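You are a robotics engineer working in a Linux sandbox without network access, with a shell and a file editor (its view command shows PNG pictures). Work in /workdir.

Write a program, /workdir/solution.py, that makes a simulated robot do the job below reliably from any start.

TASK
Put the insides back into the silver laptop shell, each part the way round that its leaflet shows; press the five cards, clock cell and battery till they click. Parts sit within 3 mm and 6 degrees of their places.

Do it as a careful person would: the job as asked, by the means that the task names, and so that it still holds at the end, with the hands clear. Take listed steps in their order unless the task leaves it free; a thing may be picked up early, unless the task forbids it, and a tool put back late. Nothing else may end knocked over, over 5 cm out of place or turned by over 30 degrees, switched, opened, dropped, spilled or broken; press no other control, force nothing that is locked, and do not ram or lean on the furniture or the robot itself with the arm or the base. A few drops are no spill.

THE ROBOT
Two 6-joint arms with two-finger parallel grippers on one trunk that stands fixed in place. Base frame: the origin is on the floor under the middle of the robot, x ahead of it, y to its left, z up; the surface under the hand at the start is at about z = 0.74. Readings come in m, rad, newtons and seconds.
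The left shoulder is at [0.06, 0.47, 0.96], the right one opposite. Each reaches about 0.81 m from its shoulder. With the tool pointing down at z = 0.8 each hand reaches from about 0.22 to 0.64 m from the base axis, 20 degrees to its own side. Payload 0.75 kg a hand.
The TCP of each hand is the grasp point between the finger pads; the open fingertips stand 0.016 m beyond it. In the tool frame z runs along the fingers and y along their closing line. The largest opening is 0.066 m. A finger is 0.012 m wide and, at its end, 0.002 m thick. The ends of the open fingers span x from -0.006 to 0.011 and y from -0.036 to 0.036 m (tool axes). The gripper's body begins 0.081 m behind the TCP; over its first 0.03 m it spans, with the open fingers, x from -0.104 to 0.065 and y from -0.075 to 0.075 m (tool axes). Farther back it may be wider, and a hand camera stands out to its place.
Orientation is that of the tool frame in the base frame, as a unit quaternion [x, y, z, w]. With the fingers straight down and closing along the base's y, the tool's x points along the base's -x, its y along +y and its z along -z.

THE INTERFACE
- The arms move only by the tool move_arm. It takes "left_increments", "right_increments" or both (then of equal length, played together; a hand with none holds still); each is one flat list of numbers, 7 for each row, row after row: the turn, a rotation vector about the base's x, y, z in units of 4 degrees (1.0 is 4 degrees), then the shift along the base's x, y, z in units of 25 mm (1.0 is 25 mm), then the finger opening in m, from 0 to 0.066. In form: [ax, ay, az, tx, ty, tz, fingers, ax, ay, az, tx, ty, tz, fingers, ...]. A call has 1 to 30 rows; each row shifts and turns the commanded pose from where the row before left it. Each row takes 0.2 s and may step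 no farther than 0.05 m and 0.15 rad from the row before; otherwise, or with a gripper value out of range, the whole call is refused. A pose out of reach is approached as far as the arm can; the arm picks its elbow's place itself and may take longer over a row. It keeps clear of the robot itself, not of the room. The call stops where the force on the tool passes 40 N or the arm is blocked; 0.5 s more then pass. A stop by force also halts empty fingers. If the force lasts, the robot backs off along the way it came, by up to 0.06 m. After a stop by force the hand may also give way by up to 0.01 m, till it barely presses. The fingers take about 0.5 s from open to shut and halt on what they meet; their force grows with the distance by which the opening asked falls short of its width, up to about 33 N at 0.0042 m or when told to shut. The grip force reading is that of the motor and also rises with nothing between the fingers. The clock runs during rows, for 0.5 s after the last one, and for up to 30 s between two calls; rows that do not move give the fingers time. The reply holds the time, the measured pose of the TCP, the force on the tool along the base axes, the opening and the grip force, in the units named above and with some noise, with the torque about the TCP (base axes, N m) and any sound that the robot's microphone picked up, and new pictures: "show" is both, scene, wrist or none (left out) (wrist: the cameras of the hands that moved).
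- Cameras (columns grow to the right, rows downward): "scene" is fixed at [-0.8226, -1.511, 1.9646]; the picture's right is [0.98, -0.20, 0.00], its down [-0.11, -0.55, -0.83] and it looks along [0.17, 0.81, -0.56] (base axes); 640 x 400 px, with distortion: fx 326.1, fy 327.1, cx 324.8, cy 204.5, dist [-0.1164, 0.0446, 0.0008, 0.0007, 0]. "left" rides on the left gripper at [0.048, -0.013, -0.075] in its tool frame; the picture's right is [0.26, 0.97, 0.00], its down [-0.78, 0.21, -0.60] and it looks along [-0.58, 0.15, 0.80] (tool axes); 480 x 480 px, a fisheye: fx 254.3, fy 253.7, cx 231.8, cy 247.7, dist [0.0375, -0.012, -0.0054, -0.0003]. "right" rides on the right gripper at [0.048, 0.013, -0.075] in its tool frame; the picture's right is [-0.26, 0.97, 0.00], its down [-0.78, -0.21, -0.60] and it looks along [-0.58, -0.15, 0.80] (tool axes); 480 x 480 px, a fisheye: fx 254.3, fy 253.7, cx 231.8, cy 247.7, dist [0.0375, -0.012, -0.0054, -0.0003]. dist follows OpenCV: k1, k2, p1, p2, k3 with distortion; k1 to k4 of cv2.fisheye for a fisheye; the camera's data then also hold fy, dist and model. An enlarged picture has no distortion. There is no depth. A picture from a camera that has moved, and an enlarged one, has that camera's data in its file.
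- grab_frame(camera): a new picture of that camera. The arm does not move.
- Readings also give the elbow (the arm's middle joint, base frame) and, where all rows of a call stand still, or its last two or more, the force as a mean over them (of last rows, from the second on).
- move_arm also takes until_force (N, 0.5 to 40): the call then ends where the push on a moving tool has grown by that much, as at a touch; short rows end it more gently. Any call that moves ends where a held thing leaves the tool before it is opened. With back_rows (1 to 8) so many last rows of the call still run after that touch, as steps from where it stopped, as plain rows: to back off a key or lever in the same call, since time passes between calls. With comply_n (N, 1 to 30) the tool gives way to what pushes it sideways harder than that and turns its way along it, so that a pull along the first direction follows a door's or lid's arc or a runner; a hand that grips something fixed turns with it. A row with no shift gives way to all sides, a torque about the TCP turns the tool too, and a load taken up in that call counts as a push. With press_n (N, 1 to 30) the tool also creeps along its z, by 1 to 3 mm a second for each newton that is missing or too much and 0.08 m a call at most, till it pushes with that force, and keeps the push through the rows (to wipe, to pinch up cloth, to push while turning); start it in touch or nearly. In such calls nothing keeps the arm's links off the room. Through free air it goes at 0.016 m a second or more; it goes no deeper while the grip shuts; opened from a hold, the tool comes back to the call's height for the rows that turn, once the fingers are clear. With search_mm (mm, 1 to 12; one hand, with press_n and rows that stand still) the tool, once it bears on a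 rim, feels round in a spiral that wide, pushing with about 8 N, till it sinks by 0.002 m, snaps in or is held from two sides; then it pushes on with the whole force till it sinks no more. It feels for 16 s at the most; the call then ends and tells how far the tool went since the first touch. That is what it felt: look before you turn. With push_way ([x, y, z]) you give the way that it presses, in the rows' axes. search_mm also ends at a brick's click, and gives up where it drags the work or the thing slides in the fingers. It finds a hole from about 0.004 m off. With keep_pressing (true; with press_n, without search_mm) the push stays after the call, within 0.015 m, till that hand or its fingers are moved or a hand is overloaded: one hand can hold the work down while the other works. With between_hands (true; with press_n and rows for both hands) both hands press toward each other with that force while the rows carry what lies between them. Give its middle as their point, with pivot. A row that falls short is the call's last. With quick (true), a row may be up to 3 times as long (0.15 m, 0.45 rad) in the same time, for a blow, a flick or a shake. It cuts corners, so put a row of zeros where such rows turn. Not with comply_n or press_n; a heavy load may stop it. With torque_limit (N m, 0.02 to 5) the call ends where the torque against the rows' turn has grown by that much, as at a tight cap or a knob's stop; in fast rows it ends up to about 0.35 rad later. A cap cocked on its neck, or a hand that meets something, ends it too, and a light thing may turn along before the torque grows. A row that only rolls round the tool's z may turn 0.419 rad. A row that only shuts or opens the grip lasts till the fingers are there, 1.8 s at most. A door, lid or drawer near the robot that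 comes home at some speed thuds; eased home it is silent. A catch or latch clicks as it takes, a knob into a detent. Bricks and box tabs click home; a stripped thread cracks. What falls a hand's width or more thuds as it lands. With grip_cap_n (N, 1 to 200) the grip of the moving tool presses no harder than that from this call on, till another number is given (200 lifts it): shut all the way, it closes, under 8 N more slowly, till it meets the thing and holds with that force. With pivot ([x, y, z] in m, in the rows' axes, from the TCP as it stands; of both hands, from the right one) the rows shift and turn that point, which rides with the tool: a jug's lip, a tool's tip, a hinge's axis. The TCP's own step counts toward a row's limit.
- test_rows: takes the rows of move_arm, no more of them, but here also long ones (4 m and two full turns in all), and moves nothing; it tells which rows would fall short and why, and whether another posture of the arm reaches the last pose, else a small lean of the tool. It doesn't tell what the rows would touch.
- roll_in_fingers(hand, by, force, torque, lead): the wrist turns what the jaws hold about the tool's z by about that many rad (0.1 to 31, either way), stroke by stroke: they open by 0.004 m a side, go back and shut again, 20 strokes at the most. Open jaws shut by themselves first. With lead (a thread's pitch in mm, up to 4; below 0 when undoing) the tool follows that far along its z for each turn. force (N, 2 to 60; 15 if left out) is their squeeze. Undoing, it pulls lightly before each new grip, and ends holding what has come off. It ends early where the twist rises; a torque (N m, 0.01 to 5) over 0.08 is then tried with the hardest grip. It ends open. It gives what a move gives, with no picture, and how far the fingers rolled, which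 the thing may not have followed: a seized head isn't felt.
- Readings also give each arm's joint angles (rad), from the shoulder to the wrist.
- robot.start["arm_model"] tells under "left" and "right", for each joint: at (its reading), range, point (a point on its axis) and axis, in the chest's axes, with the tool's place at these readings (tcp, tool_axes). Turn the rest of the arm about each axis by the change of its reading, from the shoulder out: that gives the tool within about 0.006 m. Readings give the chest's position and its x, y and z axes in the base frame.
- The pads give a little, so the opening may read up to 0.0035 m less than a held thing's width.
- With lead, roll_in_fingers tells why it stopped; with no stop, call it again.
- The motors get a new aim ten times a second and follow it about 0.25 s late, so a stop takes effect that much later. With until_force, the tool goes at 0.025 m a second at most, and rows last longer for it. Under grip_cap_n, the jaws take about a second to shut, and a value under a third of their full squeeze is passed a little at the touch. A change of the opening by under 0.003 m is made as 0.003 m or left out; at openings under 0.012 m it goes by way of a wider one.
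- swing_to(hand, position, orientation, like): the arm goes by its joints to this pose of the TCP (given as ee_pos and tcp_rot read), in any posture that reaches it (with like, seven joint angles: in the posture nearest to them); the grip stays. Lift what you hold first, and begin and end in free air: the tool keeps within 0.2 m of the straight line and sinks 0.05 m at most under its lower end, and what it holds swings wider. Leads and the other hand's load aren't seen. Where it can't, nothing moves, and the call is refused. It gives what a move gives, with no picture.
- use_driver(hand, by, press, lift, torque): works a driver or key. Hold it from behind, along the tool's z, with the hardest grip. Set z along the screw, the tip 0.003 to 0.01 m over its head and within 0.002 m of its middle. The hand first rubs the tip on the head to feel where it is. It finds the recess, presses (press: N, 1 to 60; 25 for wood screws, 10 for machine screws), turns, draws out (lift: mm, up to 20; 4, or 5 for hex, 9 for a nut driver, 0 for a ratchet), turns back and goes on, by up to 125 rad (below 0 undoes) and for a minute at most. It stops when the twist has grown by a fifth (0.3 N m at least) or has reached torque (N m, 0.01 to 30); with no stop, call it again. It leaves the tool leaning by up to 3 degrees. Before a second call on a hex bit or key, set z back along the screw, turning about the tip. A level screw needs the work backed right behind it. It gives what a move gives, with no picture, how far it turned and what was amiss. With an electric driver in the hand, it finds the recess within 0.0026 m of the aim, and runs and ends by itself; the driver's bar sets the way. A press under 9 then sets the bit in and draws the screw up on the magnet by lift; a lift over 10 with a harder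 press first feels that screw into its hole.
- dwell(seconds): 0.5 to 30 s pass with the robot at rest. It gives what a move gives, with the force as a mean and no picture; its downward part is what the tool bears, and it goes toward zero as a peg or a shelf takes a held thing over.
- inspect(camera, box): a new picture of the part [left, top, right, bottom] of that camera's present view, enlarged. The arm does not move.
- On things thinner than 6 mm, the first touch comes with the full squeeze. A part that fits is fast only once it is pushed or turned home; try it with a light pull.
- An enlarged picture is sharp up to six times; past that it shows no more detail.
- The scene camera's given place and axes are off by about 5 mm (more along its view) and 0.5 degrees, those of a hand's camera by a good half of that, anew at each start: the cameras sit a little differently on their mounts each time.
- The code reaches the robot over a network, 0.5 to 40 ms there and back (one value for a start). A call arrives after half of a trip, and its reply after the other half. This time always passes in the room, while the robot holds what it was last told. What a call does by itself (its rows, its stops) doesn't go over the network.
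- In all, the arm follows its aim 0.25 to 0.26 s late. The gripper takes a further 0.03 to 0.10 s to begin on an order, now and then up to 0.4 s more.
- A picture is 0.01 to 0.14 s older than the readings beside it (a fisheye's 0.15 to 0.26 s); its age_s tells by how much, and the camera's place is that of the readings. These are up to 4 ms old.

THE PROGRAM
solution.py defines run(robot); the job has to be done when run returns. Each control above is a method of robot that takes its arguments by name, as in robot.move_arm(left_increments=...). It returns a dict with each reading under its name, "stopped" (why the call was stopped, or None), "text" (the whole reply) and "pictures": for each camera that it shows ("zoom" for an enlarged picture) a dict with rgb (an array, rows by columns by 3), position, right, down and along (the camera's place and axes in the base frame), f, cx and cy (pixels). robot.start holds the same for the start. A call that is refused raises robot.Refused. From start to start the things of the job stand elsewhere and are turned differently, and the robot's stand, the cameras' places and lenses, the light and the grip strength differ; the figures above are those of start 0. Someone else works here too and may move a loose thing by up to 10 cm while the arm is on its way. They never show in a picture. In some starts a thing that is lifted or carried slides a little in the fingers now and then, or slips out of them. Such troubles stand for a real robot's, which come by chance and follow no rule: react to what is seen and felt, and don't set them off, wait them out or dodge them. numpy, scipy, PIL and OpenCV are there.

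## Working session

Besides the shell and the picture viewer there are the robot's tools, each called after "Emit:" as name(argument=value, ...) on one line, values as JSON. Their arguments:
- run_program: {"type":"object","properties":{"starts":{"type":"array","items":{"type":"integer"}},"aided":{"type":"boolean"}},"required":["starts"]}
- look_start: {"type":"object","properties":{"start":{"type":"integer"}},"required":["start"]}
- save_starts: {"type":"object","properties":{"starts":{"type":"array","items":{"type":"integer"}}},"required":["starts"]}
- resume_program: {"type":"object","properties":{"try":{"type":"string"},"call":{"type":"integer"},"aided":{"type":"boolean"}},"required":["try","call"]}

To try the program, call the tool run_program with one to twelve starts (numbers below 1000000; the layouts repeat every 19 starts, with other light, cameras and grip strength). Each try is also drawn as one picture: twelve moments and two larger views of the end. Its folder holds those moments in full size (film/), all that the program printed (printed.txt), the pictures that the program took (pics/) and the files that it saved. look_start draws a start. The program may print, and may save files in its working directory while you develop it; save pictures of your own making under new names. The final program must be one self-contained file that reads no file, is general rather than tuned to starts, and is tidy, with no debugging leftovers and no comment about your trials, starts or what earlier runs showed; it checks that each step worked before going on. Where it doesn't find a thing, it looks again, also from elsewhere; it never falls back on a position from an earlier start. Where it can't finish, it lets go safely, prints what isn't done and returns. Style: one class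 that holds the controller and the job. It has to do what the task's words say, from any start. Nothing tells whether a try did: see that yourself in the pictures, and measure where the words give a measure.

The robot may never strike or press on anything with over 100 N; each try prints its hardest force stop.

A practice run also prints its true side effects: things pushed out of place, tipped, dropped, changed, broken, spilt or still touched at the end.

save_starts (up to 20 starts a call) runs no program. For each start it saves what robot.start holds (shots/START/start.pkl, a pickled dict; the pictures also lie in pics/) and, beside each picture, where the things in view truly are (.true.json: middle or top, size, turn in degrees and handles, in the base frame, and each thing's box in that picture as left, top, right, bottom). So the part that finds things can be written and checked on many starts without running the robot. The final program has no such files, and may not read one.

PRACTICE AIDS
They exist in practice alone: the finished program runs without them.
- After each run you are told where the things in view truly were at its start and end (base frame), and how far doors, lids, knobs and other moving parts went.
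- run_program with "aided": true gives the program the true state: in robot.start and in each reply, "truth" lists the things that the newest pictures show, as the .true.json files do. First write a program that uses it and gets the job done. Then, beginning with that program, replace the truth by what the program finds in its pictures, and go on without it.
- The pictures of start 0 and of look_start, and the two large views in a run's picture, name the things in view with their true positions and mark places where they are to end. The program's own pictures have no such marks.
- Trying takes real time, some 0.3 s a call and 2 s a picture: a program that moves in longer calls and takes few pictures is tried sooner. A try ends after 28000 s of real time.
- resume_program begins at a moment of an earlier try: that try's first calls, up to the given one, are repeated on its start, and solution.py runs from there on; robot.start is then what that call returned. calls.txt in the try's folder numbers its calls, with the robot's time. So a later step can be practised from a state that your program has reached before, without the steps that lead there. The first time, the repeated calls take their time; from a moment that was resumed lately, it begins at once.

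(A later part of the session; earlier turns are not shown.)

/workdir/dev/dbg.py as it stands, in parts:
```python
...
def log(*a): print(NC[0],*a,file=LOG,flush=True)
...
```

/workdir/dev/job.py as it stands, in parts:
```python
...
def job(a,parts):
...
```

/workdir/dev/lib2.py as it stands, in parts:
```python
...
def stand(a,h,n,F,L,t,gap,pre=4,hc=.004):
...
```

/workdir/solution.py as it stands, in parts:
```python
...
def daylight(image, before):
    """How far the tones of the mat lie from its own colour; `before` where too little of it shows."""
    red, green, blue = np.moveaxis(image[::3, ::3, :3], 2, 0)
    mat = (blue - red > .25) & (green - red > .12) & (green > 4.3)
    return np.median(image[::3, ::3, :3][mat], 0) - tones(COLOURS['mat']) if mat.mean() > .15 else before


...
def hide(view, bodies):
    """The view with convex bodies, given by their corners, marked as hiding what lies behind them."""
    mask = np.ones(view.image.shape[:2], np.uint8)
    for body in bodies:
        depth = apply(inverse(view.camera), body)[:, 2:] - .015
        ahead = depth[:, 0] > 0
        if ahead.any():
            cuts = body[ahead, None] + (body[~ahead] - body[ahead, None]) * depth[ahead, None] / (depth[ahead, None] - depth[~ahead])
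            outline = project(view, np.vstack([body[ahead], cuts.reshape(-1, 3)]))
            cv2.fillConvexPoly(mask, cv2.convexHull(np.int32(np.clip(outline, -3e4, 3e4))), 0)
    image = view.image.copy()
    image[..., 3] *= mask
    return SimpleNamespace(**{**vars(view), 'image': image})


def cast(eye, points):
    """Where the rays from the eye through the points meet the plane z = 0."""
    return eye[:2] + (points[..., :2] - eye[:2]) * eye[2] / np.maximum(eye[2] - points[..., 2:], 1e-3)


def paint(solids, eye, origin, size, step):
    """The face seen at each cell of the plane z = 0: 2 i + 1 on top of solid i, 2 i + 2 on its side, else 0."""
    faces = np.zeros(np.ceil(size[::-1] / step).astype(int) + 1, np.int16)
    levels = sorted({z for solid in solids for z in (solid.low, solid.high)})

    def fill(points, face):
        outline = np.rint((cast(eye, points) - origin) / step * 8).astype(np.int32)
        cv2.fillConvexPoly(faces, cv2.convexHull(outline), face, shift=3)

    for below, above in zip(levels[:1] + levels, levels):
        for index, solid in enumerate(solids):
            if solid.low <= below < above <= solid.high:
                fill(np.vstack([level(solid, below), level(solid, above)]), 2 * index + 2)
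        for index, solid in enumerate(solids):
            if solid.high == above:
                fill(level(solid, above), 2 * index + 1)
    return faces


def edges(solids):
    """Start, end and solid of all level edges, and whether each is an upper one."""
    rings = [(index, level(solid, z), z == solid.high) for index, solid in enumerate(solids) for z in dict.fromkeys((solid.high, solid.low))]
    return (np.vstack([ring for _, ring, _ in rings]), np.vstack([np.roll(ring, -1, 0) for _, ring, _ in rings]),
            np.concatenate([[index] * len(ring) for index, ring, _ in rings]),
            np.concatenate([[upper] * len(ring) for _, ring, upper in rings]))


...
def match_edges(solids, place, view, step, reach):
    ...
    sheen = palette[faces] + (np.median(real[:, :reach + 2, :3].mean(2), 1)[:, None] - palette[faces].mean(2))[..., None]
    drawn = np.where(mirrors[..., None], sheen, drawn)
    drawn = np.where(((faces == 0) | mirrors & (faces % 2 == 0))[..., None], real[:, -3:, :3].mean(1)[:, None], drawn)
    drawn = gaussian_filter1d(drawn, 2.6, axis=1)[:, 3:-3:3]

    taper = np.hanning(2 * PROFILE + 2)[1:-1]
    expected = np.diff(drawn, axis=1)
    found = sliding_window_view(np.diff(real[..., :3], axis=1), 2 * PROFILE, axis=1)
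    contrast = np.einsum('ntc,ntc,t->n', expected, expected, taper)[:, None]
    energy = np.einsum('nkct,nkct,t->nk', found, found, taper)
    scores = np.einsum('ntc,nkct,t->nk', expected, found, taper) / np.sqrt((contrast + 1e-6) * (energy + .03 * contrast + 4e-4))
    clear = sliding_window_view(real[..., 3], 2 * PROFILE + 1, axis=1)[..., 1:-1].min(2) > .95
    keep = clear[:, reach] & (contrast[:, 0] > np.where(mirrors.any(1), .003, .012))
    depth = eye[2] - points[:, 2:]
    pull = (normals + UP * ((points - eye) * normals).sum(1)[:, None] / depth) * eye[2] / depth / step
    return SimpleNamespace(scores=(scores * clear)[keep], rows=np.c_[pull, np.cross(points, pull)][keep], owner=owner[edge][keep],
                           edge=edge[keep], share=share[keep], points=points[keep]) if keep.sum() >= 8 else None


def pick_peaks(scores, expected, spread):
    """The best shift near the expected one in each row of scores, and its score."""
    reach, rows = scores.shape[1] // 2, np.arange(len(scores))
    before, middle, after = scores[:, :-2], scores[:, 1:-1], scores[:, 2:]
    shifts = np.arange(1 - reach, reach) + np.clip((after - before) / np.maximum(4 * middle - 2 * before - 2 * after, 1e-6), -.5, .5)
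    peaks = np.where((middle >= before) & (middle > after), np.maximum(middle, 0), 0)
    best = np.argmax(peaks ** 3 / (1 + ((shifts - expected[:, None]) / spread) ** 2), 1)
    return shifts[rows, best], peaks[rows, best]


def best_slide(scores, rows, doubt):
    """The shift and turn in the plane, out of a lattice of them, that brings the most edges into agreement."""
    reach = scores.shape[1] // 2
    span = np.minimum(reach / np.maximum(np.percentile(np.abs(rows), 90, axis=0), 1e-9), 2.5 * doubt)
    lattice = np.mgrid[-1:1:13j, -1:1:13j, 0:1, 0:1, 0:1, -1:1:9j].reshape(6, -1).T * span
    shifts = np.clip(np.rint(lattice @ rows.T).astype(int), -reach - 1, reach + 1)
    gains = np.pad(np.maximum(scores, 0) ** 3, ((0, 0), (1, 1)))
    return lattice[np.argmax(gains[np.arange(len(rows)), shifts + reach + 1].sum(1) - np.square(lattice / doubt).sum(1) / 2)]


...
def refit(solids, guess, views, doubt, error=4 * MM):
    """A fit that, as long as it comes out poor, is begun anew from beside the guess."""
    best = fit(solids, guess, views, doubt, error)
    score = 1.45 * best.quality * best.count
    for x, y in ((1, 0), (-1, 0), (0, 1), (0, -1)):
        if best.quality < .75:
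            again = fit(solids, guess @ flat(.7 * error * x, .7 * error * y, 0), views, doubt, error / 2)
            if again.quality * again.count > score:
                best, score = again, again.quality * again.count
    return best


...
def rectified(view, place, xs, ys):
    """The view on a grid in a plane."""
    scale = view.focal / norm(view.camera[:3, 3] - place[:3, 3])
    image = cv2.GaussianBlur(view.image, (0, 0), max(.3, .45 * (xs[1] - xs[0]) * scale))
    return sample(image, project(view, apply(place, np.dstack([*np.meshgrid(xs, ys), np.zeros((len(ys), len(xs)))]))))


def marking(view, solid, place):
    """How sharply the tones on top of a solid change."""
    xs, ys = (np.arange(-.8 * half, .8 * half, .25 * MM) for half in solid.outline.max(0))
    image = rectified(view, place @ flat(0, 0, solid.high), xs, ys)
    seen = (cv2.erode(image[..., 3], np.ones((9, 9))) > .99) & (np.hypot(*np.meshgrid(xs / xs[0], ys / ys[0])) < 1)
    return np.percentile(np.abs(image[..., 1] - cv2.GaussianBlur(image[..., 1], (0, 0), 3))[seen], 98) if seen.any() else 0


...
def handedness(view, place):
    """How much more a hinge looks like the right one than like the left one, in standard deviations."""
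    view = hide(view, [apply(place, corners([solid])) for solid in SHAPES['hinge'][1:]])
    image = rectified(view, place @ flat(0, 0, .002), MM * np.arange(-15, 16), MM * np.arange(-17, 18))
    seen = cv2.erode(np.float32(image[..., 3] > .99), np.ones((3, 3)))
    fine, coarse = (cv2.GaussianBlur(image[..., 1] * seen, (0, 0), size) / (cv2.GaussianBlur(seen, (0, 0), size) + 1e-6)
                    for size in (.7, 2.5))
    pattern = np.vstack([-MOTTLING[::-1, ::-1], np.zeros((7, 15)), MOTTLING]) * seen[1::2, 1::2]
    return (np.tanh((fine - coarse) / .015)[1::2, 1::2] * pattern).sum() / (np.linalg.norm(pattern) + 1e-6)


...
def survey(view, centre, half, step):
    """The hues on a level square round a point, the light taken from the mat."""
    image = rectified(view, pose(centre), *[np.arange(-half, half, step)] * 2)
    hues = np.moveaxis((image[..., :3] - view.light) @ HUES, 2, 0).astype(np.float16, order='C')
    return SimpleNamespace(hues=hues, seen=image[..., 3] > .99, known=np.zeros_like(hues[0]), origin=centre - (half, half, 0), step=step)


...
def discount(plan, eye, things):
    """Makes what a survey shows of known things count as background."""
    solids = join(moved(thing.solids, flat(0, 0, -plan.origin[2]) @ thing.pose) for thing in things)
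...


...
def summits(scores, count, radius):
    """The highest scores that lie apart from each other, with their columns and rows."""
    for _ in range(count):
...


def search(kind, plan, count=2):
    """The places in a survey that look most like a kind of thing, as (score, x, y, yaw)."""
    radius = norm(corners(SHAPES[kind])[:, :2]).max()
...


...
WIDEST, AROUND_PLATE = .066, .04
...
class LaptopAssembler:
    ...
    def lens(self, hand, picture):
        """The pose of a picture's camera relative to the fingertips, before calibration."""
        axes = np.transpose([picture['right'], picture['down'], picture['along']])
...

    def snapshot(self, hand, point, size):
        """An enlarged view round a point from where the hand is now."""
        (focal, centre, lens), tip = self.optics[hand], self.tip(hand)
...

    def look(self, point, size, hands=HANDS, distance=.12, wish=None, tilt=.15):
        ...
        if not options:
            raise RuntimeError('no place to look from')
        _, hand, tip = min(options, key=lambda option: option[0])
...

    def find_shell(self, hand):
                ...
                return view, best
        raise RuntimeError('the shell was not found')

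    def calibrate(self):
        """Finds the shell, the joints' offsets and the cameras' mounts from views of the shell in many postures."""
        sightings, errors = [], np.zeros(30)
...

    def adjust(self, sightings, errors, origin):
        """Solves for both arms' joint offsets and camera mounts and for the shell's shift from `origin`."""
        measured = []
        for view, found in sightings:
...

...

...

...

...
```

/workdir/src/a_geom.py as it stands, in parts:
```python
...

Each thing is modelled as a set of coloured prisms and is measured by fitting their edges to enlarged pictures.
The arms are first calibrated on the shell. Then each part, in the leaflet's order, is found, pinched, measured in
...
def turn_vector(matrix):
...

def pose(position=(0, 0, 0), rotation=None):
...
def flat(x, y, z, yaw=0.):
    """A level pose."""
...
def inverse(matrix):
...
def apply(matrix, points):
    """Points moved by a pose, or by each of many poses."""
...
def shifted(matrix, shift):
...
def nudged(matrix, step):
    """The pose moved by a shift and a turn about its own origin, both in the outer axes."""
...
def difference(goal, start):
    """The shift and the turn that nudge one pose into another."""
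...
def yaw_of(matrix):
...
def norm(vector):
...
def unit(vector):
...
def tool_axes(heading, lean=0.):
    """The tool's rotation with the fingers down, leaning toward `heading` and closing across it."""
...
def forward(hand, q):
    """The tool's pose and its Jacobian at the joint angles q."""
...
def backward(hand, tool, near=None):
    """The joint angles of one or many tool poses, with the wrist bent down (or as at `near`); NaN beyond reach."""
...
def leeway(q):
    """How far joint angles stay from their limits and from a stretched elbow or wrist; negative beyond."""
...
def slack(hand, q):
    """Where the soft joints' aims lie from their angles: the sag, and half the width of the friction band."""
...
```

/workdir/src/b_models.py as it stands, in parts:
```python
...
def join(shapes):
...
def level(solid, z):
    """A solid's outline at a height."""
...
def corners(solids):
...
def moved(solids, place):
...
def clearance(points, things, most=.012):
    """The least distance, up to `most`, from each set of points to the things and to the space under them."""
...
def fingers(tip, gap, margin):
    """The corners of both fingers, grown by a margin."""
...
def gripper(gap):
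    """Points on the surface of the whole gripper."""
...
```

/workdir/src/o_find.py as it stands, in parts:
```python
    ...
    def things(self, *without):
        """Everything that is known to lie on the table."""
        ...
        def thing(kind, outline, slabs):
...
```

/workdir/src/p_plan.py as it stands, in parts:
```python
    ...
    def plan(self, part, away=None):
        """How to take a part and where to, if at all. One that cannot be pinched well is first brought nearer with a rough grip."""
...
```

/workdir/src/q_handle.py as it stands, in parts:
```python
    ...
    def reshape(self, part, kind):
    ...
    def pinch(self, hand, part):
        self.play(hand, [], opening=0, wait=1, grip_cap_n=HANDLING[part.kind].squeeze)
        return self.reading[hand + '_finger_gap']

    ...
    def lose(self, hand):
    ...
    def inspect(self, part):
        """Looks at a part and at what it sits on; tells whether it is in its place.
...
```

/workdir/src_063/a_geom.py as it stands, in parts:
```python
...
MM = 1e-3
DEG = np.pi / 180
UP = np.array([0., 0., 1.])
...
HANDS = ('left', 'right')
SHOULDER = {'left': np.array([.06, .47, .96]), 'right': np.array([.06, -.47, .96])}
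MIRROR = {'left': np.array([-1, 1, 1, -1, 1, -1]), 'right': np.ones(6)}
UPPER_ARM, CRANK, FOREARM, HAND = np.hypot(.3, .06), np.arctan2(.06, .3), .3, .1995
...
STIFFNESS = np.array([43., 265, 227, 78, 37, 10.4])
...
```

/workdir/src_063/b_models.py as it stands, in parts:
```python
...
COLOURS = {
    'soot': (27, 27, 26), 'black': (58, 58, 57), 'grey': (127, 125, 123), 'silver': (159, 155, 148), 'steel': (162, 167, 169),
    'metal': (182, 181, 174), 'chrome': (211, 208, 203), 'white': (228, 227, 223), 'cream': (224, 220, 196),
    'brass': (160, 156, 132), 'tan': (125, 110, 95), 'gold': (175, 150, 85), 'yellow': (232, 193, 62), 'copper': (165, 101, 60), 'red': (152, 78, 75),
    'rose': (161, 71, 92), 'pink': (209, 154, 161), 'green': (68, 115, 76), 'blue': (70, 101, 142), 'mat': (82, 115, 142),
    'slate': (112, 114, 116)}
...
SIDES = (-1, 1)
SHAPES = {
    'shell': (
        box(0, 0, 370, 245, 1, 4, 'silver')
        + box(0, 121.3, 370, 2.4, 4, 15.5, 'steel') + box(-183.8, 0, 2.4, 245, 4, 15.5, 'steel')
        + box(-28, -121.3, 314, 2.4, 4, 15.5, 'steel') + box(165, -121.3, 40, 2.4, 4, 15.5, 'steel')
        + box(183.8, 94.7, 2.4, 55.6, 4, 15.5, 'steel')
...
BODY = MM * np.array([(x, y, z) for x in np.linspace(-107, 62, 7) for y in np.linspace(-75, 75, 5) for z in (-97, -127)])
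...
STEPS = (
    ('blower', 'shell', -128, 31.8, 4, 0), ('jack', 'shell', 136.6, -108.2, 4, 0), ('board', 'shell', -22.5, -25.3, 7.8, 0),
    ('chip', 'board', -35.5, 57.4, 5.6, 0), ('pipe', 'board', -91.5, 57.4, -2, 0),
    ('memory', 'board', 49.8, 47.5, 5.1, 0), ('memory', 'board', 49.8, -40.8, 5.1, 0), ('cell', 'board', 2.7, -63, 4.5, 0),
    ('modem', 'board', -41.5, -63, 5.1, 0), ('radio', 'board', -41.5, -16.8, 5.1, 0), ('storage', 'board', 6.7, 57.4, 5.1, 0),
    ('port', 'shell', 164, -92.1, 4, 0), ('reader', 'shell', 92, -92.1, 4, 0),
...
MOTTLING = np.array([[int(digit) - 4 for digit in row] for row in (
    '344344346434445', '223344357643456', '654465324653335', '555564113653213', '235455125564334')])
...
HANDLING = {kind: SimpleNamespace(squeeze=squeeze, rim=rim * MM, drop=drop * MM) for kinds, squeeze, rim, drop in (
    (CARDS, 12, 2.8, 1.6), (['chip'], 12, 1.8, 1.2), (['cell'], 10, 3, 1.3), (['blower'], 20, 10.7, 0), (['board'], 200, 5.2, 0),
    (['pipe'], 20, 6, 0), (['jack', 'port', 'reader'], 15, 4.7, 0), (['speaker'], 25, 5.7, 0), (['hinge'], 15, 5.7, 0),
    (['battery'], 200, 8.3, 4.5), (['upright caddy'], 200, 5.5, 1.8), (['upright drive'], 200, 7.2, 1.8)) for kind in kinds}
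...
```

```bash
cd /workdir; cat > src/c_vision.py <<'E'
# ---------------------------------------------------------------------------------------------------------------------
# Views. A view is an undistorted picture, in logarithmic tones, with its camera's pose.
# Its fourth channel tells what is not hidden.

def tones(rgb):
    return np.log(np.asarray(rgb, np.float32) + 14)


def daylight(image, before):
    """How far the tones of the mat lie from its own colour; `before` where too little of it shows."""
    pixels = image[::3, ::3, :3]
    red, green, blue = np.moveaxis(pixels, 2, 0)
    mat = (blue - red > .25) & (green - red > .12) & (green > 4.3)
    return np.median(pixels[mat], 0) - tones(COLOURS['mat']) if mat.mean() > .15 else before


def make_view(picture, camera, light, **notes):
    image = np.dstack([tones(picture['rgb']), np.ones(picture['rgb'].shape[:2], np.float32)])
    return SimpleNamespace(image=image, camera=camera, light=daylight(image, light), focal=picture['f'],
                           centre=np.array([picture['cx'], picture['cy']]), **notes)


def project(view, points):
    local = apply(inverse(view.camera), points)
    return local[..., :2] / np.maximum(local[..., 2:], 1e-4) * view.focal + view.centre


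def sample(image, pixels):
    pixels = np.clip(pixels, -9, 9999).astype(np.float32)
    return cv2.remap(image, pixels[..., 0], pixels[..., 1], cv2.INTER_LINEAR)


def rectified(view, place, xs, ys):
    """The view on a grid in a plane."""
    scale = view.focal / norm(view.camera[:3, 3] - place[:3, 3])
    image = cv2.GaussianBlur(view.image, (0, 0), max(.3, .45 * (xs[1] - xs[0]) * scale))
    grid = np.dstack([*np.meshgrid(xs, ys), np.zeros((len(ys), len(xs)))])
    return sample(image, project(view, apply(place, grid)))


def bodies(solids, place):
    """The corners of each solid at a place."""
    return [apply(place, corners([solid])) for solid in solids]


def hide(view, obstacles):
    """The view with convex bodies, given by their corners, marked as hiding what lies behind them."""
    mask = np.ones(view.image.shape[:2], np.uint8)
    for body in obstacles:
        depth = apply(inverse(view.camera), body)[:, 2:] - .015
        ahead = depth[:, 0] > 0
        if ahead.any():
            front, front_depth = body[ahead, None], depth[ahead, None]
            cuts = front + (body[~ahead] - front) * front_depth / (front_depth - depth[~ahead])
            outline = project(view, np.vstack([body[ahead], cuts.reshape(-1, 3)]))
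            cv2.fillConvexPoly(mask, cv2.convexHull(np.int32(np.clip(outline, -3e4, 3e4))), 0)
    image = view.image.copy()
    image[..., 3] *= mask
    return SimpleNamespace(**{**vars(view), 'image': image})


def cast(eye, points):
    """Where the rays from the eye through the points meet the plane z = 0."""
    return eye[:2] + (points[..., :2] - eye[:2]) * eye[2] / np.maximum(eye[2] - points[..., 2:], 1e-3)


def paint(solids, eye, origin, size, step):
    """The face seen at each cell of the plane z = 0: 2 i + 1 on top of solid i, 2 i + 2 on its side, else 0."""
    faces = np.zeros(np.ceil(size[::-1] / step).astype(int) + 1, np.int16)
    levels = sorted({z for solid in solids for z in (solid.low, solid.high)})

    def fill(points, face):
        outline = np.rint((cast(eye, points) - origin) / step * 8).astype(np.int32)
        cv2.fillConvexPoly(faces, cv2.convexHull(outline), face, shift=3)

    for below, above in zip(levels[:1] + levels, levels):
        for index, solid in enumerate(solids):
            if solid.low <= below < above <= solid.high:
                fill(np.vstack([level(solid, below), level(solid, above)]), 2 * index + 2)
        for index, solid in enumerate(solids):
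            if solid.high == above:
                fill(level(solid, above), 2 * index + 1)
    return faces


# ---------------------------------------------------------------------------------------------------------------------
# Measuring a pose. The tones across each visible edge of a shape are drawn and are sought in the picture nearby.

PROFILE = 4  # Steps to either side of an edge.


def edges(solids):
    """Start, end and solid of all level edges, and whether each is an upper one."""
    rings = [(level(solid, z), index, z == solid.high)
             for index, solid in enumerate(solids) for z in dict.fromkeys((solid.high, solid.low))]
    return (np.vstack([ring for ring, _, _ in rings]),
            np.vstack([np.roll(ring, -1, 0) for ring, _, _ in rings]),
            np.concatenate([[index] * len(ring) for ring, index, _ in rings]),
            np.concatenate([[upper] * len(ring) for ring, _, upper in rings]))


def visible_edges(solids, place, view, step):
    """Points on the edges that a view shows: each with its normal, its solid and the faces seen across it."""
    start, end, owner, upper = edges(solids)
    length = norm(end - start)
    ends = np.cumsum(length)
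    at = np.arange(step, ends[-1], np.clip(ends[-1] / 1200, 2 * step, 7 * step))
    edge = np.searchsorted(ends, at)
    points = start[edge] + (end - start)[edge] * (1 - (ends[edge] - at) / length[edge])[:, None]
    normals, owner = np.cross(unit(end - start), UP)[edge], owner[edge]

    eye = apply(inverse(place), view.camera[:3, 3])
    clear = sample(view.image[..., 3], project(view, apply(place, points))[None])[0] > .99
    facing = upper[edge] | (((eye - points) * normals).sum(1) > 0)
    steep = norm(eye - points) < 2.5 * (eye[2] - points[:, 2])
    points, normals, owner = (values[clear & facing & steep] for values in (points, normals, owner))
    if len(points) < 8:
        return None

    spots = cast(eye, points)
    origin = spots.min(0) - (PROFILE + 3) * step
    canvas = paint(solids, eye, origin, np.ptp(spots, axis=0) + (2 * PROFILE + 6) * step, step / 3)
    thirds = np.arange(-3 * PROFILE - 3, 3 * PROFILE + 4)
    cells = np.rint((spots - origin)[:, None] * 3 / step + thirds[:, None] * normals[:, None, :2]).astype(int)
    faces = canvas[cells[..., 1], cells[..., 0]]
    own = (faces[:, 3 * PROFILE + 1] - 1) // 2 == owner
    return [values[own] for values in (points, normals, owner, faces)] if own.sum() >= 8 else None


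def draw_profiles(solids, faces, real, light):
    """The tones to expect across edges, and which edges belong to bare metal.
    The brightness, the background and what the metal mirrors are taken from the real tones round about."""
    reach = real.shape[1] // 2 - PROFILE
    palette = tones([(0, 0, 0)] + [np.multiply(COLOURS[solid.colour], shade) for solid in solids for shade in (1, .45)])
    plain = palette[faces]
    tops = faces[:, 3:-3:3] % 2 == 1
    gain = np.median((real[:, reach:-reach, :3] - plain[:, 3:-3:3])[tops], 0) if tops.any() else np.zeros(3)
    tint = gain - light - np.mean(gain - light)
    lit = np.float32(plain + (gain - tint * max(0, 1 - .12 / (norm(tint) + 1e-6))))

    mirrors = np.array([False] + [solid.colour == 'metal' for solid in solids for _ in SIDES])[faces]
    sheen = plain + (np.median(real[:, :reach + 2, :3].mean(2), 1)[:, None] - plain.mean(2))[..., None]
    background = (faces == 0) | mirrors & (faces % 2 == 0)
    drawn = np.where(mirrors[..., None], sheen, lit)
    drawn = np.where(background[..., None], real[:, -3:, :3].mean(1)[:, None], drawn)
    return gaussian_filter1d(drawn, 2.6, axis=1)[:, 3:-3:3], mirrors.any(1)


def match_edges(solids, place, view, step, reach):
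    """For points on the visible edges: how well the picture agrees at each shift across the edge, in steps,
    how a small motion of the shape would shift each point, and the solid that it belongs to."""
    visible = visible_edges(solids, place, view, step)
    if not visible:
        return None
    points, normals, owner, faces = visible
    eye = apply(inverse(place), view.camera[:3, 3])

    pixel = np.median(norm(eye - points)) / view.focal
    image = cv2.GaussianBlur(view.image, (0, 0), max(.5, .7 * step / pixel))
    shifts = np.arange(-reach - PROFILE, reach + PROFILE + 1)
    lines = np.c_[cast(eye, points), np.zeros(len(points))][:, None] + shifts[:, None] * normals[:, None] * step
    along = np.cross(normals, UP)[:, None] * step
    real = np.mean([sample(image, project(view, apply(place, lines + along * side))) for side in (-1, 0, 1)], 0)
    drawn, metal = draw_profiles(solids, faces, real, view.light)

    taper = np.hanning(2 * PROFILE + 2)[1:-1]
    expected = np.diff(drawn, axis=1)
    found = sliding_window_view(np.diff(real[..., :3], axis=1), 2 * PROFILE, axis=1)
    contrast = np.einsum('ntc,ntc,t->n', expected, expected, taper)[:, None]
    energy = np.einsum('nkct,nkct,t->nk', found, found, taper)
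    overlap = np.einsum('ntc,nkct,t->nk', expected, found, taper)
    scores = overlap / np.sqrt((contrast + 1e-6) * (energy + .03 * contrast + 4e-4))
    clear = sliding_window_view(real[..., 3], 2 * PROFILE + 1, axis=1)[..., 1:-1].min(2) > .95
    keep = clear[:, reach] & (contrast[:, 0] > np.where(metal, .003, .012))
    if keep.sum() < 8:
        return None

    depth = eye[2] - points[:, 2:]
    pull = (normals + UP * ((points - eye) * normals).sum(1)[:, None] / depth) * eye[2] / depth / step
    return (scores * clear)[keep], np.c_[pull, np.cross(points, pull)][keep], owner[keep]


def pick_peaks(scores, expected, spread):
    """The best shift near the expected one in each row of scores, and its score."""
    reach, rows = scores.shape[1] // 2, np.arange(len(scores))
    before, middle, after = scores[:, :-2], scores[:, 1:-1], scores[:, 2:]
    bend = np.maximum(4 * middle - 2 * before - 2 * after, 1e-6)
    shifts = np.arange(1 - reach, reach) + np.clip((after - before) / bend, -.5, .5)
    peaks = np.where((middle >= before) & (middle > after), np.maximum(middle, 0), 0)
    best = np.argmax(peaks ** 3 / (1 + ((shifts - expected[:, None]) / spread) ** 2), 1)
    return shifts[rows, best], peaks[rows, best]


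def best_slide(scores, rows, doubt):
    """The shift and turn in the plane, out of a lattice of them, that brings the most edges into agreement."""
    reach = scores.shape[1] // 2
    span = np.minimum(reach / np.maximum(np.percentile(np.abs(rows), 90, axis=0), 1e-9), 2.5 * doubt)
    lattice = np.mgrid[-1:1:13j, -1:1:13j, 0:1, 0:1, 0:1, -1:1:9j].reshape(6, -1).T * span
    shifts = np.clip(np.rint(lattice @ rows.T).astype(int), -reach - 1, reach + 1)
    gains = np.pad(np.maximum(scores, 0) ** 3, ((0, 0), (1, 1)))[np.arange(len(rows)), shifts + reach + 1]
    return lattice[np.argmax(gains.sum(1) - np.square(lattice / doubt).sum(1) / 2)]


def fit(solids, guess, views, doubt, error=4 * MM):
    """Fits a shape's pose to its edges in the views, from coarse to fine. Gives the pose, the share (quality) and the
    count of the edge points that agree with it, and the information that they hold.
    `doubt` is the guess's spread along and about its own axes. Of a very tall shape only the top is fitted."""
    if solids[0].high > .1:
        top = flat(0, 0, solids[0].high)
        found = fit(moved(solids[1:], inverse(top)), guess @ top, views, doubt, error)
        found.pose = found.pose @ inverse(top)
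        return found
    finest = max(.2 * MM, min(1.25 * apply(inverse(guess), view.camera[:3, 3])[2] / view.focal for view in views))
    coarsest = max(error / 8, finest)
    steps = np.geomspace(coarsest, finest, int(np.log(coarsest / finest) / np.log(2.2) + 1.9))
    place, prior = guess, np.diag(1 / np.square(doubt))
    for stage, step in enumerate([coarsest, *steps[1:], finest]):
        matches = [match for view in views if (match := match_edges(solids, place, view, step, 6 if stage else 10))]
        if not matches:
            return SimpleNamespace(pose=guess, quality=0, count=0, information=np.zeros((6, 6)))
        scores, rows, owner = map(np.concatenate, zip(*matches))
        back = difference(inverse(place) @ guess, np.eye(4))
        change = np.zeros(6) if stage else best_slide(scores, rows, np.array(doubt))
        for spread in (3, 3, 2, 2, 1.5, 1, .8, .8):
            shifts, peaks = pick_peaks(scores, rows @ change, spread)
            misses = (shifts - rows @ change) / spread
            weights = np.clip(2 * peaks - .7, 0, 1) / (1 + misses ** 2) ** 2 / (2 + len(rows) / 100)
            information = rows.T * weights @ rows
            change = np.linalg.solve(information + prior, rows.T * weights @ shifts + prior @ back)
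        place = place @ nudged(np.eye(4), change)
    agrees = (peaks > .55) & (np.abs(shifts - rows @ change) < 1.8)
    votes = 1 / np.sqrt(np.bincount(owner)[owner] + 4)
    return SimpleNamespace(pose=place, quality=agrees @ votes / votes.sum(), count=agrees.sum(), information=information)


def merit(found):
    return found.quality * found.count


def refit(solids, guess, views, doubt, error=4 * MM):
    """A fit that, as long as it comes out poor, is begun anew from beside the guess."""
    best = fit(solids, guess, views, doubt, error)
    score = 1.45 * merit(best)
    for x, y in ((1, 0), (-1, 0), (0, 1), (0, -1)):
        if best.quality < .75:
            again = fit(solids, guess @ flat(.7 * error * x, .7 * error * y, 0), views, doubt, error / 2)
            if merit(again) > score:
                best, score = again, merit(again)
    return best


def doubts(kind, shift, height, tilt, yaw):
    """The spread of a guess. The round cell shows no turn, and a plate on edge little of its height and tilt."""
    if 'upright' in kind:
        shift, height, tilt = shift + .002, height / 5, tilt / 5
    return [shift, shift, height, tilt, tilt, .001 if 'cell' in kind else yaw]


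def marking(view, solid, place):
    """How sharply the tones on top of a solid change."""
    xs, ys = (np.arange(-.8 * half, .8 * half, .25 * MM) for half in solid.outline.max(0))
    image = rectified(view, place @ flat(0, 0, solid.high), xs, ys)
    seen = (cv2.erode(image[..., 3], np.ones((9, 9))) > .99) & (np.hypot(*np.meshgrid(xs / xs[0], ys / ys[0])) < 1)
    detail = np.abs(image[..., 1] - cv2.GaussianBlur(image[..., 1], (0, 0), 3))
    return np.percentile(detail[seen], 98) if seen.any() else 0


def face_up(view, found):
    """Whether a fit is good and its part shows the marks of its upper side."""
    least = .04 if found.kind == 'cell' else .12
    return found.quality > .55 and marking(view, SHAPES[found.kind][0], found.pose) > least


def handedness(view, place):
    """How much more a hinge looks like the right one than like the left one, in standard deviations."""
    view = hide(view, bodies(SHAPES['hinge'][1:], place))
    image = rectified(view, place @ flat(0, 0, .002), MM * np.arange(-15, 16), MM * np.arange(-17, 18))
    seen = cv2.erode(np.float32(image[..., 3] > .99), np.ones((3, 3)))

    def blurred(size):
        return cv2.GaussianBlur(image[..., 1] * seen, (0, 0), size) / (cv2.GaussianBlur(seen, (0, 0), size) + 1e-6)

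    mottling = np.tanh((blurred(.7) - blurred(2.5)) / .015)[1::2, 1::2]
    pattern = np.vstack([-MOTTLING[::-1, ::-1], np.zeros((7, 15)), MOTTLING]) * seen[1::2, 1::2]
    return (mottling * pattern).sum() / (np.linalg.norm(pattern) + 1e-6)


# ---------------------------------------------------------------------------------------------------------------------
# Seeking things by their colours in a survey: a wide view laid out on the table's plane.

SHINY = ('silver', 'steel', 'metal', 'chrome', 'brass', 'black', 'soot')
HUES = np.float32([[1 / 3, 1, 0], [1 / 3, -1, -1], [1 / 3, 0, 1]])


def survey(view, centre, half, step):
    """The hues on a level square round a point, the light taken from the mat."""
    line = np.arange(-half, half, step)
    image = rectified(view, pose(centre), line, line)
    hues = np.moveaxis((image[..., :3] - view.light) @ HUES, 2, 0).astype(np.float16, order='C')
    return SimpleNamespace(hues=hues, seen=image[..., 3] > .99, known=np.zeros_like(hues[0]),
                           origin=centre - (half, half, 0), step=step)


def resemblance(plan, name):
    """How much each cell of a survey is like a colour."""
    hue = tones(COLOURS[name]) @ HUES
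    spread = np.float32([.3 if name in SHINY else .22, *(.06 + .12 * norm(hue[1:])) * np.array([1, 1.3])])
    return plan.seen / (1 + np.square((plan.hues - hue[:, None, None]) / spread[:, None, None]).sum(0) / 5) ** 2


def likeness(plan, name):
    """The same without what known things account for; without a name, how much each cell is like the background."""
    known = np.float32(plan.known)
    if not name:
        return np.max([likeness(plan, 'mat'), likeness(plan, 'pink'), known], 0)
    like = resemblance(plan, name)
    return np.where(known > 0, like * np.clip(.25 + 3 * (like - known), .25, 1), like)


def discount(plan, eye, things):
    """Makes what a survey shows of known things count as background."""
    cells, z = len(plan.seen), plan.origin[2]
    solids = join(moved(thing.solids, flat(0, 0, -z) @ thing.pose) for thing in things)
    faces = paint(solids, eye - UP * z, plan.origin[:2], np.full(2, cells * plan.step), plan.step)[:cells, :cells]
    colours = np.array([-1] + [list(COLOURS).index(solid.colour) for solid in solids for _ in SIDES])[faces]
    for index, name in enumerate(COLOURS):
        if index in colours:
            area = cv2.dilate(np.uint8(colours == index), np.ones((5, 5)))
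            plan.known = np.maximum(plan.known, np.float16(resemblance(plan, name) * area))


@cache
def stencils(kind, step):
    """A shape's colours, their shares in a score, some turns, and for each turn and colour a stencil:
    plus where the colour should be, minus round about."""
    solids = SHAPES[kind]
    radius = norm(corners(solids)[:, :2]).max()
    cells = 2 * int(radius / step + 4.5) + 1
    middle = (4 * cells - 1) / 2
    faces = paint(solids, UP * 99, np.full(2, -middle * step / 4), np.full(2, cells * step), step / 4)
    faces = faces[:4 * cells, :4 * cells]
    names = np.array([''] + [solid.colour for solid in solids for _ in SIDES])[faces]
    around = cv2.dilate(np.uint8(faces > 0), np.ones((25, 25))) > 0
    areas = {name: around & (names == name) for name in sorted(set(names.flat)) if (names == name).sum() > 16 * 14}
    shares = np.sqrt([area.sum() for area in areas.values()])
    weights = [area / area.sum() - .7 * (around & ~area) / (around & ~area).sum() for area in areas.values()]
    weights = 16 * np.dstack(weights).astype(np.float32)
    yaws, turned = np.linspace(0, 360, 4 * int(radius / step * .7 + 1), endpoint=False), []
    for yaw in yaws:
        fine = cv2.warpAffine(weights, cv2.getRotationMatrix2D((middle, middle), -yaw, 1), weights.shape[:2])
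        turned.append(cv2.split(cv2.resize(fine, (cells, cells), interpolation=cv2.INTER_AREA)))
    return list(areas), shares / shares.sum(), np.radians(yaws), turned


def summits(scores, count, radius):
    """The highest scores that lie apart from each other, with their columns and rows."""
    for _ in range(count):
        row, column = np.unravel_index(scores.argmax(), scores.shape)
        yield scores[row, column], column, row
        cv2.circle(scores, (int(column), int(row)), int(radius), -1, -1)


def search(kind, plan, count=2):
    """The places in a survey that look most like a kind of thing, as (score, x, y, yaw)."""
    radius = norm(corners(SHAPES[kind])[:, :2]).max()
    shrink = max(1, int(np.sqrt(radius * .7 * MM) / 2.2 / plan.step + .5))
    step, size = plan.step * shrink, len(plan.seen) // shrink
    names, shares, yaws, turned = stencils(kind, round(step, 5))
    scores = np.zeros((len(yaws), size, size))
    for name, share, colour_stencils in zip(names, shares, zip(*turned)):
        layer = likeness(plan, name)[:size * shrink, :size * shrink]
        layer = np.pad(cv2.resize(layer, (size, size), interpolation=cv2.INTER_AREA), len(colour_stencils[0]) // 2)
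        for score, stencil in zip(scores, colour_stencils):
            score += share * np.log(.08 + np.maximum(cv2.matchTemplate(layer, stencil, cv2.TM_CCORR), 0))
    scores, places = np.float32(scores), []
    for score, column, row in summits(np.exp(scores.max(0)), count, .7 * radius / step):
        x, y = plan.origin[:2] + np.array([column, row]) * step + (step - plan.step) / 2
        places.append((score, x, y, yaws[scores[:, row, column].argmax()]))
    return places


def circles(view, centre, half, count=2):
    """The same, in a view, for the cell, which mirrors the room and is known by its round outline alone."""
    step = .7 * MM
    line = np.arange(-half, half, step)
    image = rectified(view, pose(centre), line, line)
    slopes = np.array([100 * cv2.Sobel(image[..., :3], -1, *order) for order in ((1, 0), (0, 1))])
    steepest = np.square(slopes).sum(0).argmax(2)
    dx, dy = np.int16(np.take_along_axis(slopes, steepest[None, ..., None], 3)[..., 0])
    outlines = (cv2.Canny(dx, dy, 10, 20, L2gradient=True) > 0) & (cv2.erode(image[..., 3], np.ones((5, 5))) > .99)
    y, x = np.mgrid[-18:19, -18:19] * step
    ring = np.clip(2 - np.abs(np.hypot(x, y) - .01) / (.65 * MM), 0, 1) / 100
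    found, radial = 2 * np.arctan2(dy, dx), 2 * np.arctan2(y, x)
    scores = sum(cv2.filter2D(np.float32(outlines * wave(found)), -1, ring * wave(radial)) for wave in (np.cos, np.sin))
    return [(score, centre[0] + line[column], centre[1] + line[row], 0.)
            for score, column, row in summits(scores, count, 12)]


E
cat > src/m_motion.py <<'E'
# ---------------------------------------------------------------------------------------------------------------------
# The robot and its job.

TABLE = .74  # The table's height before it is measured.
ROOM = .26  # How far away a part is put that is in another's way.
TIP = pose((.003, 0, .0165))  # The point between the fingertips, in the tool's frame.
LENS = {'left': np.array([.045, -.013, -.0915]), 'right': np.array([.045, .013, -.0915])}  # From that point.
PARKED = {hand: pose((.3, SHOULDER[hand][1], .93), tool_axes(0)) for hand in HANDS}
TUCKED = .3, 1.85, 0, 1  # The four middle joints of an arm that is drawn in.

# Points of the gripper that have to keep before the face of the robot's stand, or above its top and the arms' bases.
BULK = MM * np.array([*product((-105, 55), (-20, 20), (-110, -134, -158)),
                      *product((-24, 21), (-65, 65), (-35, -78, -121))])
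STAND, STAND_TOP, BASE_TOP = .181, .845, .891

# For calibration: well marked spots of the shell, the headings and leans to view them with, and the spread of the
# unknowns, which are each arm's joint offsets and camera mount, and the shell's pose.
LANDMARKS = MM * np.array([(-115, 80, 8), (110, 85, 8), (-115, -25, 8), (135, -90, 8),
                           (55, -80, 8), (45, 45, 8), (-80, -95, 8)])
POSTURES = (0, 5), (0, -20), (0, 42), (70, 18), (140, -8), (-70, 30), (-140, -8), (0, 30), (35, 42)
ERROR_SPREAD = np.array([.02, .01, .01, .04, .04, .04, .003, .003, .003, .006, .006, .006] * 2
                        + [.1, .1, .001, .0002, .0002, .2])

# The middles of the wide views that cover one half of the table.
SWEEP = (.29, .13), (.48, .11), (.67, .11), (.67, .32), (.48, .32), (.29, .32), (.29, .53), (.48, .53), (.67, .53)


class LaptopAssembler:
    """Puts the parts back into the laptop. A step that does not work out raises a RuntimeError and is tried anew."""

    def __init__(self, robot):
        self.robot = robot
        self.reading = robot.start
        self.troubles = RuntimeError, ValueError, cv2.error, robot.Refused
        self.clicks = 0

        self.offsets = {hand: np.zeros(6) for hand in HANDS}
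        self.aim = {hand: self.joints(hand) + slack(hand, self.joints(hand))[0] for hand in HANDS}
        self.opening = dict.fromkeys(HANDS, WIDEST)
        self.held = dict.fromkeys(HANDS)
        self.barred = []  # Poses at which an arm has come too near to the robot itself.

        self.mount = {hand: np.eye(4) for hand in HANDS}
        self.light = dict.fromkeys(HANDS, 0)
        self.blur = dict.fromkeys(HANDS, 5 * MM)  # How well the fingers' place in a picture is known.
        self.optics = {}
        for hand in HANDS:
            picture = robot.start['pictures'][hand]
            self.optics[hand] = picture['f'], (picture['cx'], picture['cy']), self.lens(hand, picture)

        self.table = TABLE
        self.mat = None  # Its outline.
        self.bare = []  # The table beside the mat.
        self.clutter = []  # The pads and the leaflet.
        self.dropped = set()  # The kinds of parts that may lie anywhere and any way up.
        self.tried_berths = []
        self.shell = SimpleNamespace(kind='shell', solids=SHAPES['shell'], pose=None)
        self.parts = []
        for kind, base, x, y, z, yaw in STEPS:
            self.parts.append(SimpleNamespace(
                kind=kind, solids=SHAPES[kind], pose=None,
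                base=next(thing for thing in (self.shell, *self.parts) if thing.kind == base),
                home=flat(x * MM, y * MM, z * MM, yaw * DEG),
                placed=False, clicked=False, trouble='its turn did not come',
                clicks=0,  # The count of clicks heard before it was put in.
                misses=0,  # Grips or nudges in a row that came to nothing.
                shunned=[],  # Grips with which it did not get to where it should.
                lying=None))  # While a plate stands on edge: what it was, and where, when it lay flat.

    # Moving. All poses are those of the point between the fingertips.

    def joints(self, hand):
        """The joint angles as read, refined from the tool's pose, which is read more finely."""
        rough = np.array(self.reading[hand + '_joint angles'])[[0, 1, 3, 4, 5, 6]] * MIRROR[hand]
        tool = pose(self.reading[hand + '_ee_pos'], Rotation.from_quat(self.reading[hand + '_tcp_rot']).as_matrix())
        fine = backward(hand, tool, rough)
        return fine if np.abs(fine - rough).max() < .03 else rough

    def tip(self, hand, q=None):
        """Where the fingertips truly are, or would be at some joint readings."""
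        return forward(hand, (self.joints(hand) if q is None else q) + self.offsets[hand])[0] @ TIP

    def solve(self, hand, tip, near=None):
        return backward(hand, tip @ inverse(TIP), near) - self.offsets[hand]

    def line(self, hand, goals, pace, start=None, near=None):
        """Joint angles along straight lines through the goals, one set for each row."""
        start, path = (self.tip(hand), [self.joints(hand)]) if start is None else (start, [near])
        for goal in goals:
            step = difference(goal, start)
            count = int(max(norm(step[:3]) / pace, norm(step[3:]) / min(.11, 10 * pace))) + 1
            for share in np.arange(1, count + 1) / count:
                path.append(self.solve(hand, nudged(start, step * share), path[-1]))
                if np.isnan(path[-1]).any():
                    raise RuntimeError('out of reach')
            start = goal
        return path[1:]

    def send(self, hand, aims, **options):
        """Plays the joints' aims as rows; gives the reason if the robot stops."""
        rows, before = [], forward(hand, self.aim[hand])[0]
        for aim in aims:
            after = forward(hand, aim)[0]
            step = difference(after, before)
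            count = int(max(norm(step[:3]) / .048, norm(step[3:]) / .145)) + 1
            rows += [[*step[3:] / count / (4 * DEG), *step[:3] / count / .025, self.opening[hand]]] * count
            before = after
        for first in range(0, len(rows), 30):
            increments = [float(value) for row in rows[first:first + 30] for value in row]
            self.reading = self.robot.move_arm(**{hand + '_increments': increments}, **options)
            self.clicks += any(sound in self.reading['text'] for sound in ('snap', 'click'))
            if self.reading['stopped']:
                self.aim[hand] = self.joints(hand)
                if self.held[hand] and 'left the tool' in self.reading['stopped']:
                    self.lose(hand)
                return self.reading['stopped']
        self.aim[hand] = aims[-1]
        return None

    def play(self, hand, path, push=(0, 0, 0), opening=None, wait=0, free=True, **options):
        """Follows joint angles, aiming ahead by the joints' sag and friction and by the force to push with.
        After a motion through free air, where the arm has come to rest tells where its aim truly is."""
        if opening is not None:
            self.opening[hand] = float(np.clip(opening, 0, WIDEST))
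        start = before = self.joints(hand)
        sense, aims = np.zeros(6), []
        for q, force in zip(path, np.broadcast_to(push, (len(path), 3))):
            sense = np.clip(sense + (q - before) / .0007, -1, 1)
            sag, band = slack(hand, q)
            aims.append(q + sag + band * sense + force @ forward(hand, q)[1][:3] / STIFFNESS)
            before = q
        stopped = self.send(hand, aims + [aims[-1] if aims else self.aim[hand]] * wait, **options)
        if free and not stopped:
            q = self.joints(hand)
            sag, band = slack(hand, q)
            slid = (q - start) * sense > .0015
            lead = self.aim[hand] - q - sag
            self.aim[hand] = self.aim[hand] + .7 * (np.where(slid, band * sense, np.clip(lead, -band, band)) - lead)
        return stopped

    def move(self, hand, *goals, pace=.02, **options):
        return self.play(hand, self.line(hand, goals, pace), **options)

    def steering(self, hand, goal):
        """What the held part, or else the fingertips, lack to a goal in x, y, z and turn, and the joint steps for each
        of these. The shoulder does the upright part, and the wrist, which has the least friction, the rest."""
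        place = self.tip(hand) @ self.held[hand].place if self.held[hand] else self.tip(hand)
        tool, jacobian = forward(hand, self.joints(hand) + self.offsets[hand])
        jacobian[:3] += np.cross(jacobian[3:].T, (place - tool)[:3, 3]).T
        steps, rows = np.eye(6)[:, [1, 3, 4, 5]], [0, 1, 2, 5]
        return difference(goal, place)[rows], steps @ np.linalg.inv((jacobian @ steps)[rows])

    def bearing(self, hand):
        """The upward force that the shoulder feels, its own friction included."""
        force = np.array(self.reading.get(hand + '_mean force', self.reading[hand + '_ft_force']))
        lever = apply(self.tip(hand), (0, 0, -HAND)) - SHOULDER[hand]
        return force[2] - lever[2] * (force[:2] @ lever[:2]) / (lever[:2] @ lever[:2])

    def hover(self, hand, tip):
        """Comes down slowly to a pose; gives the bearing beyond which the hand can be taken to touch something."""
        self.move(hand, tip, pace=.004, wait=2)
        heavy = self.held[hand] and HANDLING[self.held[hand].part.kind].squeeze > 50
        return np.clip(self.bearing(hand), 0 if heavy else 2.2, 4) + 2.5

    def lower(self, hand, goal, stop, rim, touch):
        """Lets the hand down to the height `stop` over a goal, or till it touches, and gives the height reached.
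        It is lined up with the goal by the time that it passes the height of a rim."""
        patience = 5
        for _ in range(40):
            miss, steps = self.steering(hand, goal)
            height = -miss[2]
            if height < stop + .4 * MM or self.bearing(hand) > touch:
                break
            ground = rim if height > rim - 1.5 * MM else max(stop, 0)
            sink = min(height - stop, max(1.1 * MM, (height - ground) / 2), 3 * MM if self.held[hand] else np.inf)
            if height < rim - 1.5 * MM and self.held[hand]:
                miss *= 0
            elif patience and rim < height < rim + 2.5 * MM and norm(miss[:2]) + .02 * abs(miss[3]) > .45 * MM:
                sink, patience = 0, patience - 1
            self.send(hand, [self.aim[hand] + steps @ (miss * (.7, .7, 0, .7) - (0, 0, sink, 0))] * 3)
            if "robot's body" in self.reading['text']:
                self.barred.append(self.tip(hand))
                raise RuntimeError('the arm would meet the robot')
        return height

    def hop(self, hand, goal, rise):
        """Lifts the hand a little and leaves it ready to come down toward a goal."""
        miss, steps = self.steering(hand, goal)
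        aim = self.aim[hand] + steps @ (miss * (1, 1, 0, 1) + (0, 0, rise, 0))
        over = aim + steps[:, 2] * 1.5 * MM - 2 * slack(hand, self.joints(hand))[1] * (0, 1, 0, 0, 0, 0)
        self.send(hand, [over, over, (over + aim) / 2, aim, aim, aim])

    def withdraw(self, hand, back=(0, 0, 0)):
        tip = shifted(self.tip(hand), back)
        self.move(hand, shifted(tip, UP * .004), self.raised(hand, tip, tip[2, 3] + .03), pace=.006)

    def headroom(self, hand, tips):
        """How far the gripper keeps from the robot's own stand, as a share of a safe distance."""
        x, y, z = np.moveaxis(apply(tips, BULK), -1, 0)
        top = np.where(np.abs(y - SHOULDER[hand][1]) < .06, BASE_TOP, STAND_TOP)
        return np.minimum(np.maximum((x - STAND) / .02, (z - top) / .04).min(-1), 1)

    def allowed(self, hand, tips, margin=.02):
        """Whether the arm reaches poses with its gripper clear of the table and of the robot's own stand."""
        free = self.headroom(hand, tips) > 0
        for tip in self.barred:
            free &= (norm((tips - tip)[..., :3, 3]) > .04) | (norm(norm((tips - tip)[..., :3, :3])) > .3)
        lowest = (tips[..., 2, :3] @ BODY.T).min(-1) + tips[..., 2, 3]
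        return free & (lowest > self.table + .022) & (leeway(self.solve(hand, tips)) > margin)

    def ceiling(self, points, reach):
        """A height that is safely above all that lies within reach of some points."""
        near = [thing for thing in self.things(*self.clutter) if norm(points[..., :2] - thing.pose[:2, 3]).min() < reach]
        top = max((apply(thing.pose, corners(thing.solids))[:, 2].max() for thing in near), default=self.table)
        return top + np.clip(.6 * (top - self.table), .018, .035)

    def bulk(self, hand, tips):
        """Points of a hand and of its load at some poses."""
        hold = self.held[hand]
        load = [apply(hold.place, corners(hold.part.solids))] if hold else []
        return apply(tips, np.vstack([gripper(self.opening[hand]), *load]))

    def brushes(self, hand, tips):
        """Whether a hand or its load would come near the leaflet at any of some poses."""
        leaflets = [thing for thing in self.clutter if thing.kind == 'leaflet']
        return (clearance(self.bulk(hand, np.array(tips)), leaflets) < .012).any()

    def raised(self, hand, tip, height):
        """A pose with the hand and its load above a height, drawn in as far as the arm's reach needs."""
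        rise = max(0, height - self.bulk(hand, tip)[:, 2].min())
        inward = unit((SHOULDER[hand] - tip[:3, 3]) * (1, 1, 0))
        for back in np.arange(0, .15, .005):
            goal = shifted(tip, UP * rise + inward * back)
            if leeway(self.solve(hand, goal)) > -.01:
                return goal
        return tip

    def arc(self, hand, start, goal, first, height):
        """Joint angles along a straight line above a height, with the wrist turning the way that its joints allow."""
        last = self.solve(hand, goal)
        if np.isnan(last).any():
            raise RuntimeError('out of reach')
        count = int(max(norm(goal[:3, 3] - start[:3, 3]) / .035, np.abs(last - first).max() / .12)) + 1
        path = []
        for share in np.arange(1, count + 1) / count:
            q = first + share * (last - first)
            tip = pose(start[:3, 3] + share * (goal - start)[:3, 3], self.tip(hand, q)[:3, :3])
            straight = self.solve(hand, self.raised(hand, tip, height), q)
            path.append(straight if leeway(straight) > -.01 else q)
        return path

    def crossing(self, hand, start, goal, first, height):
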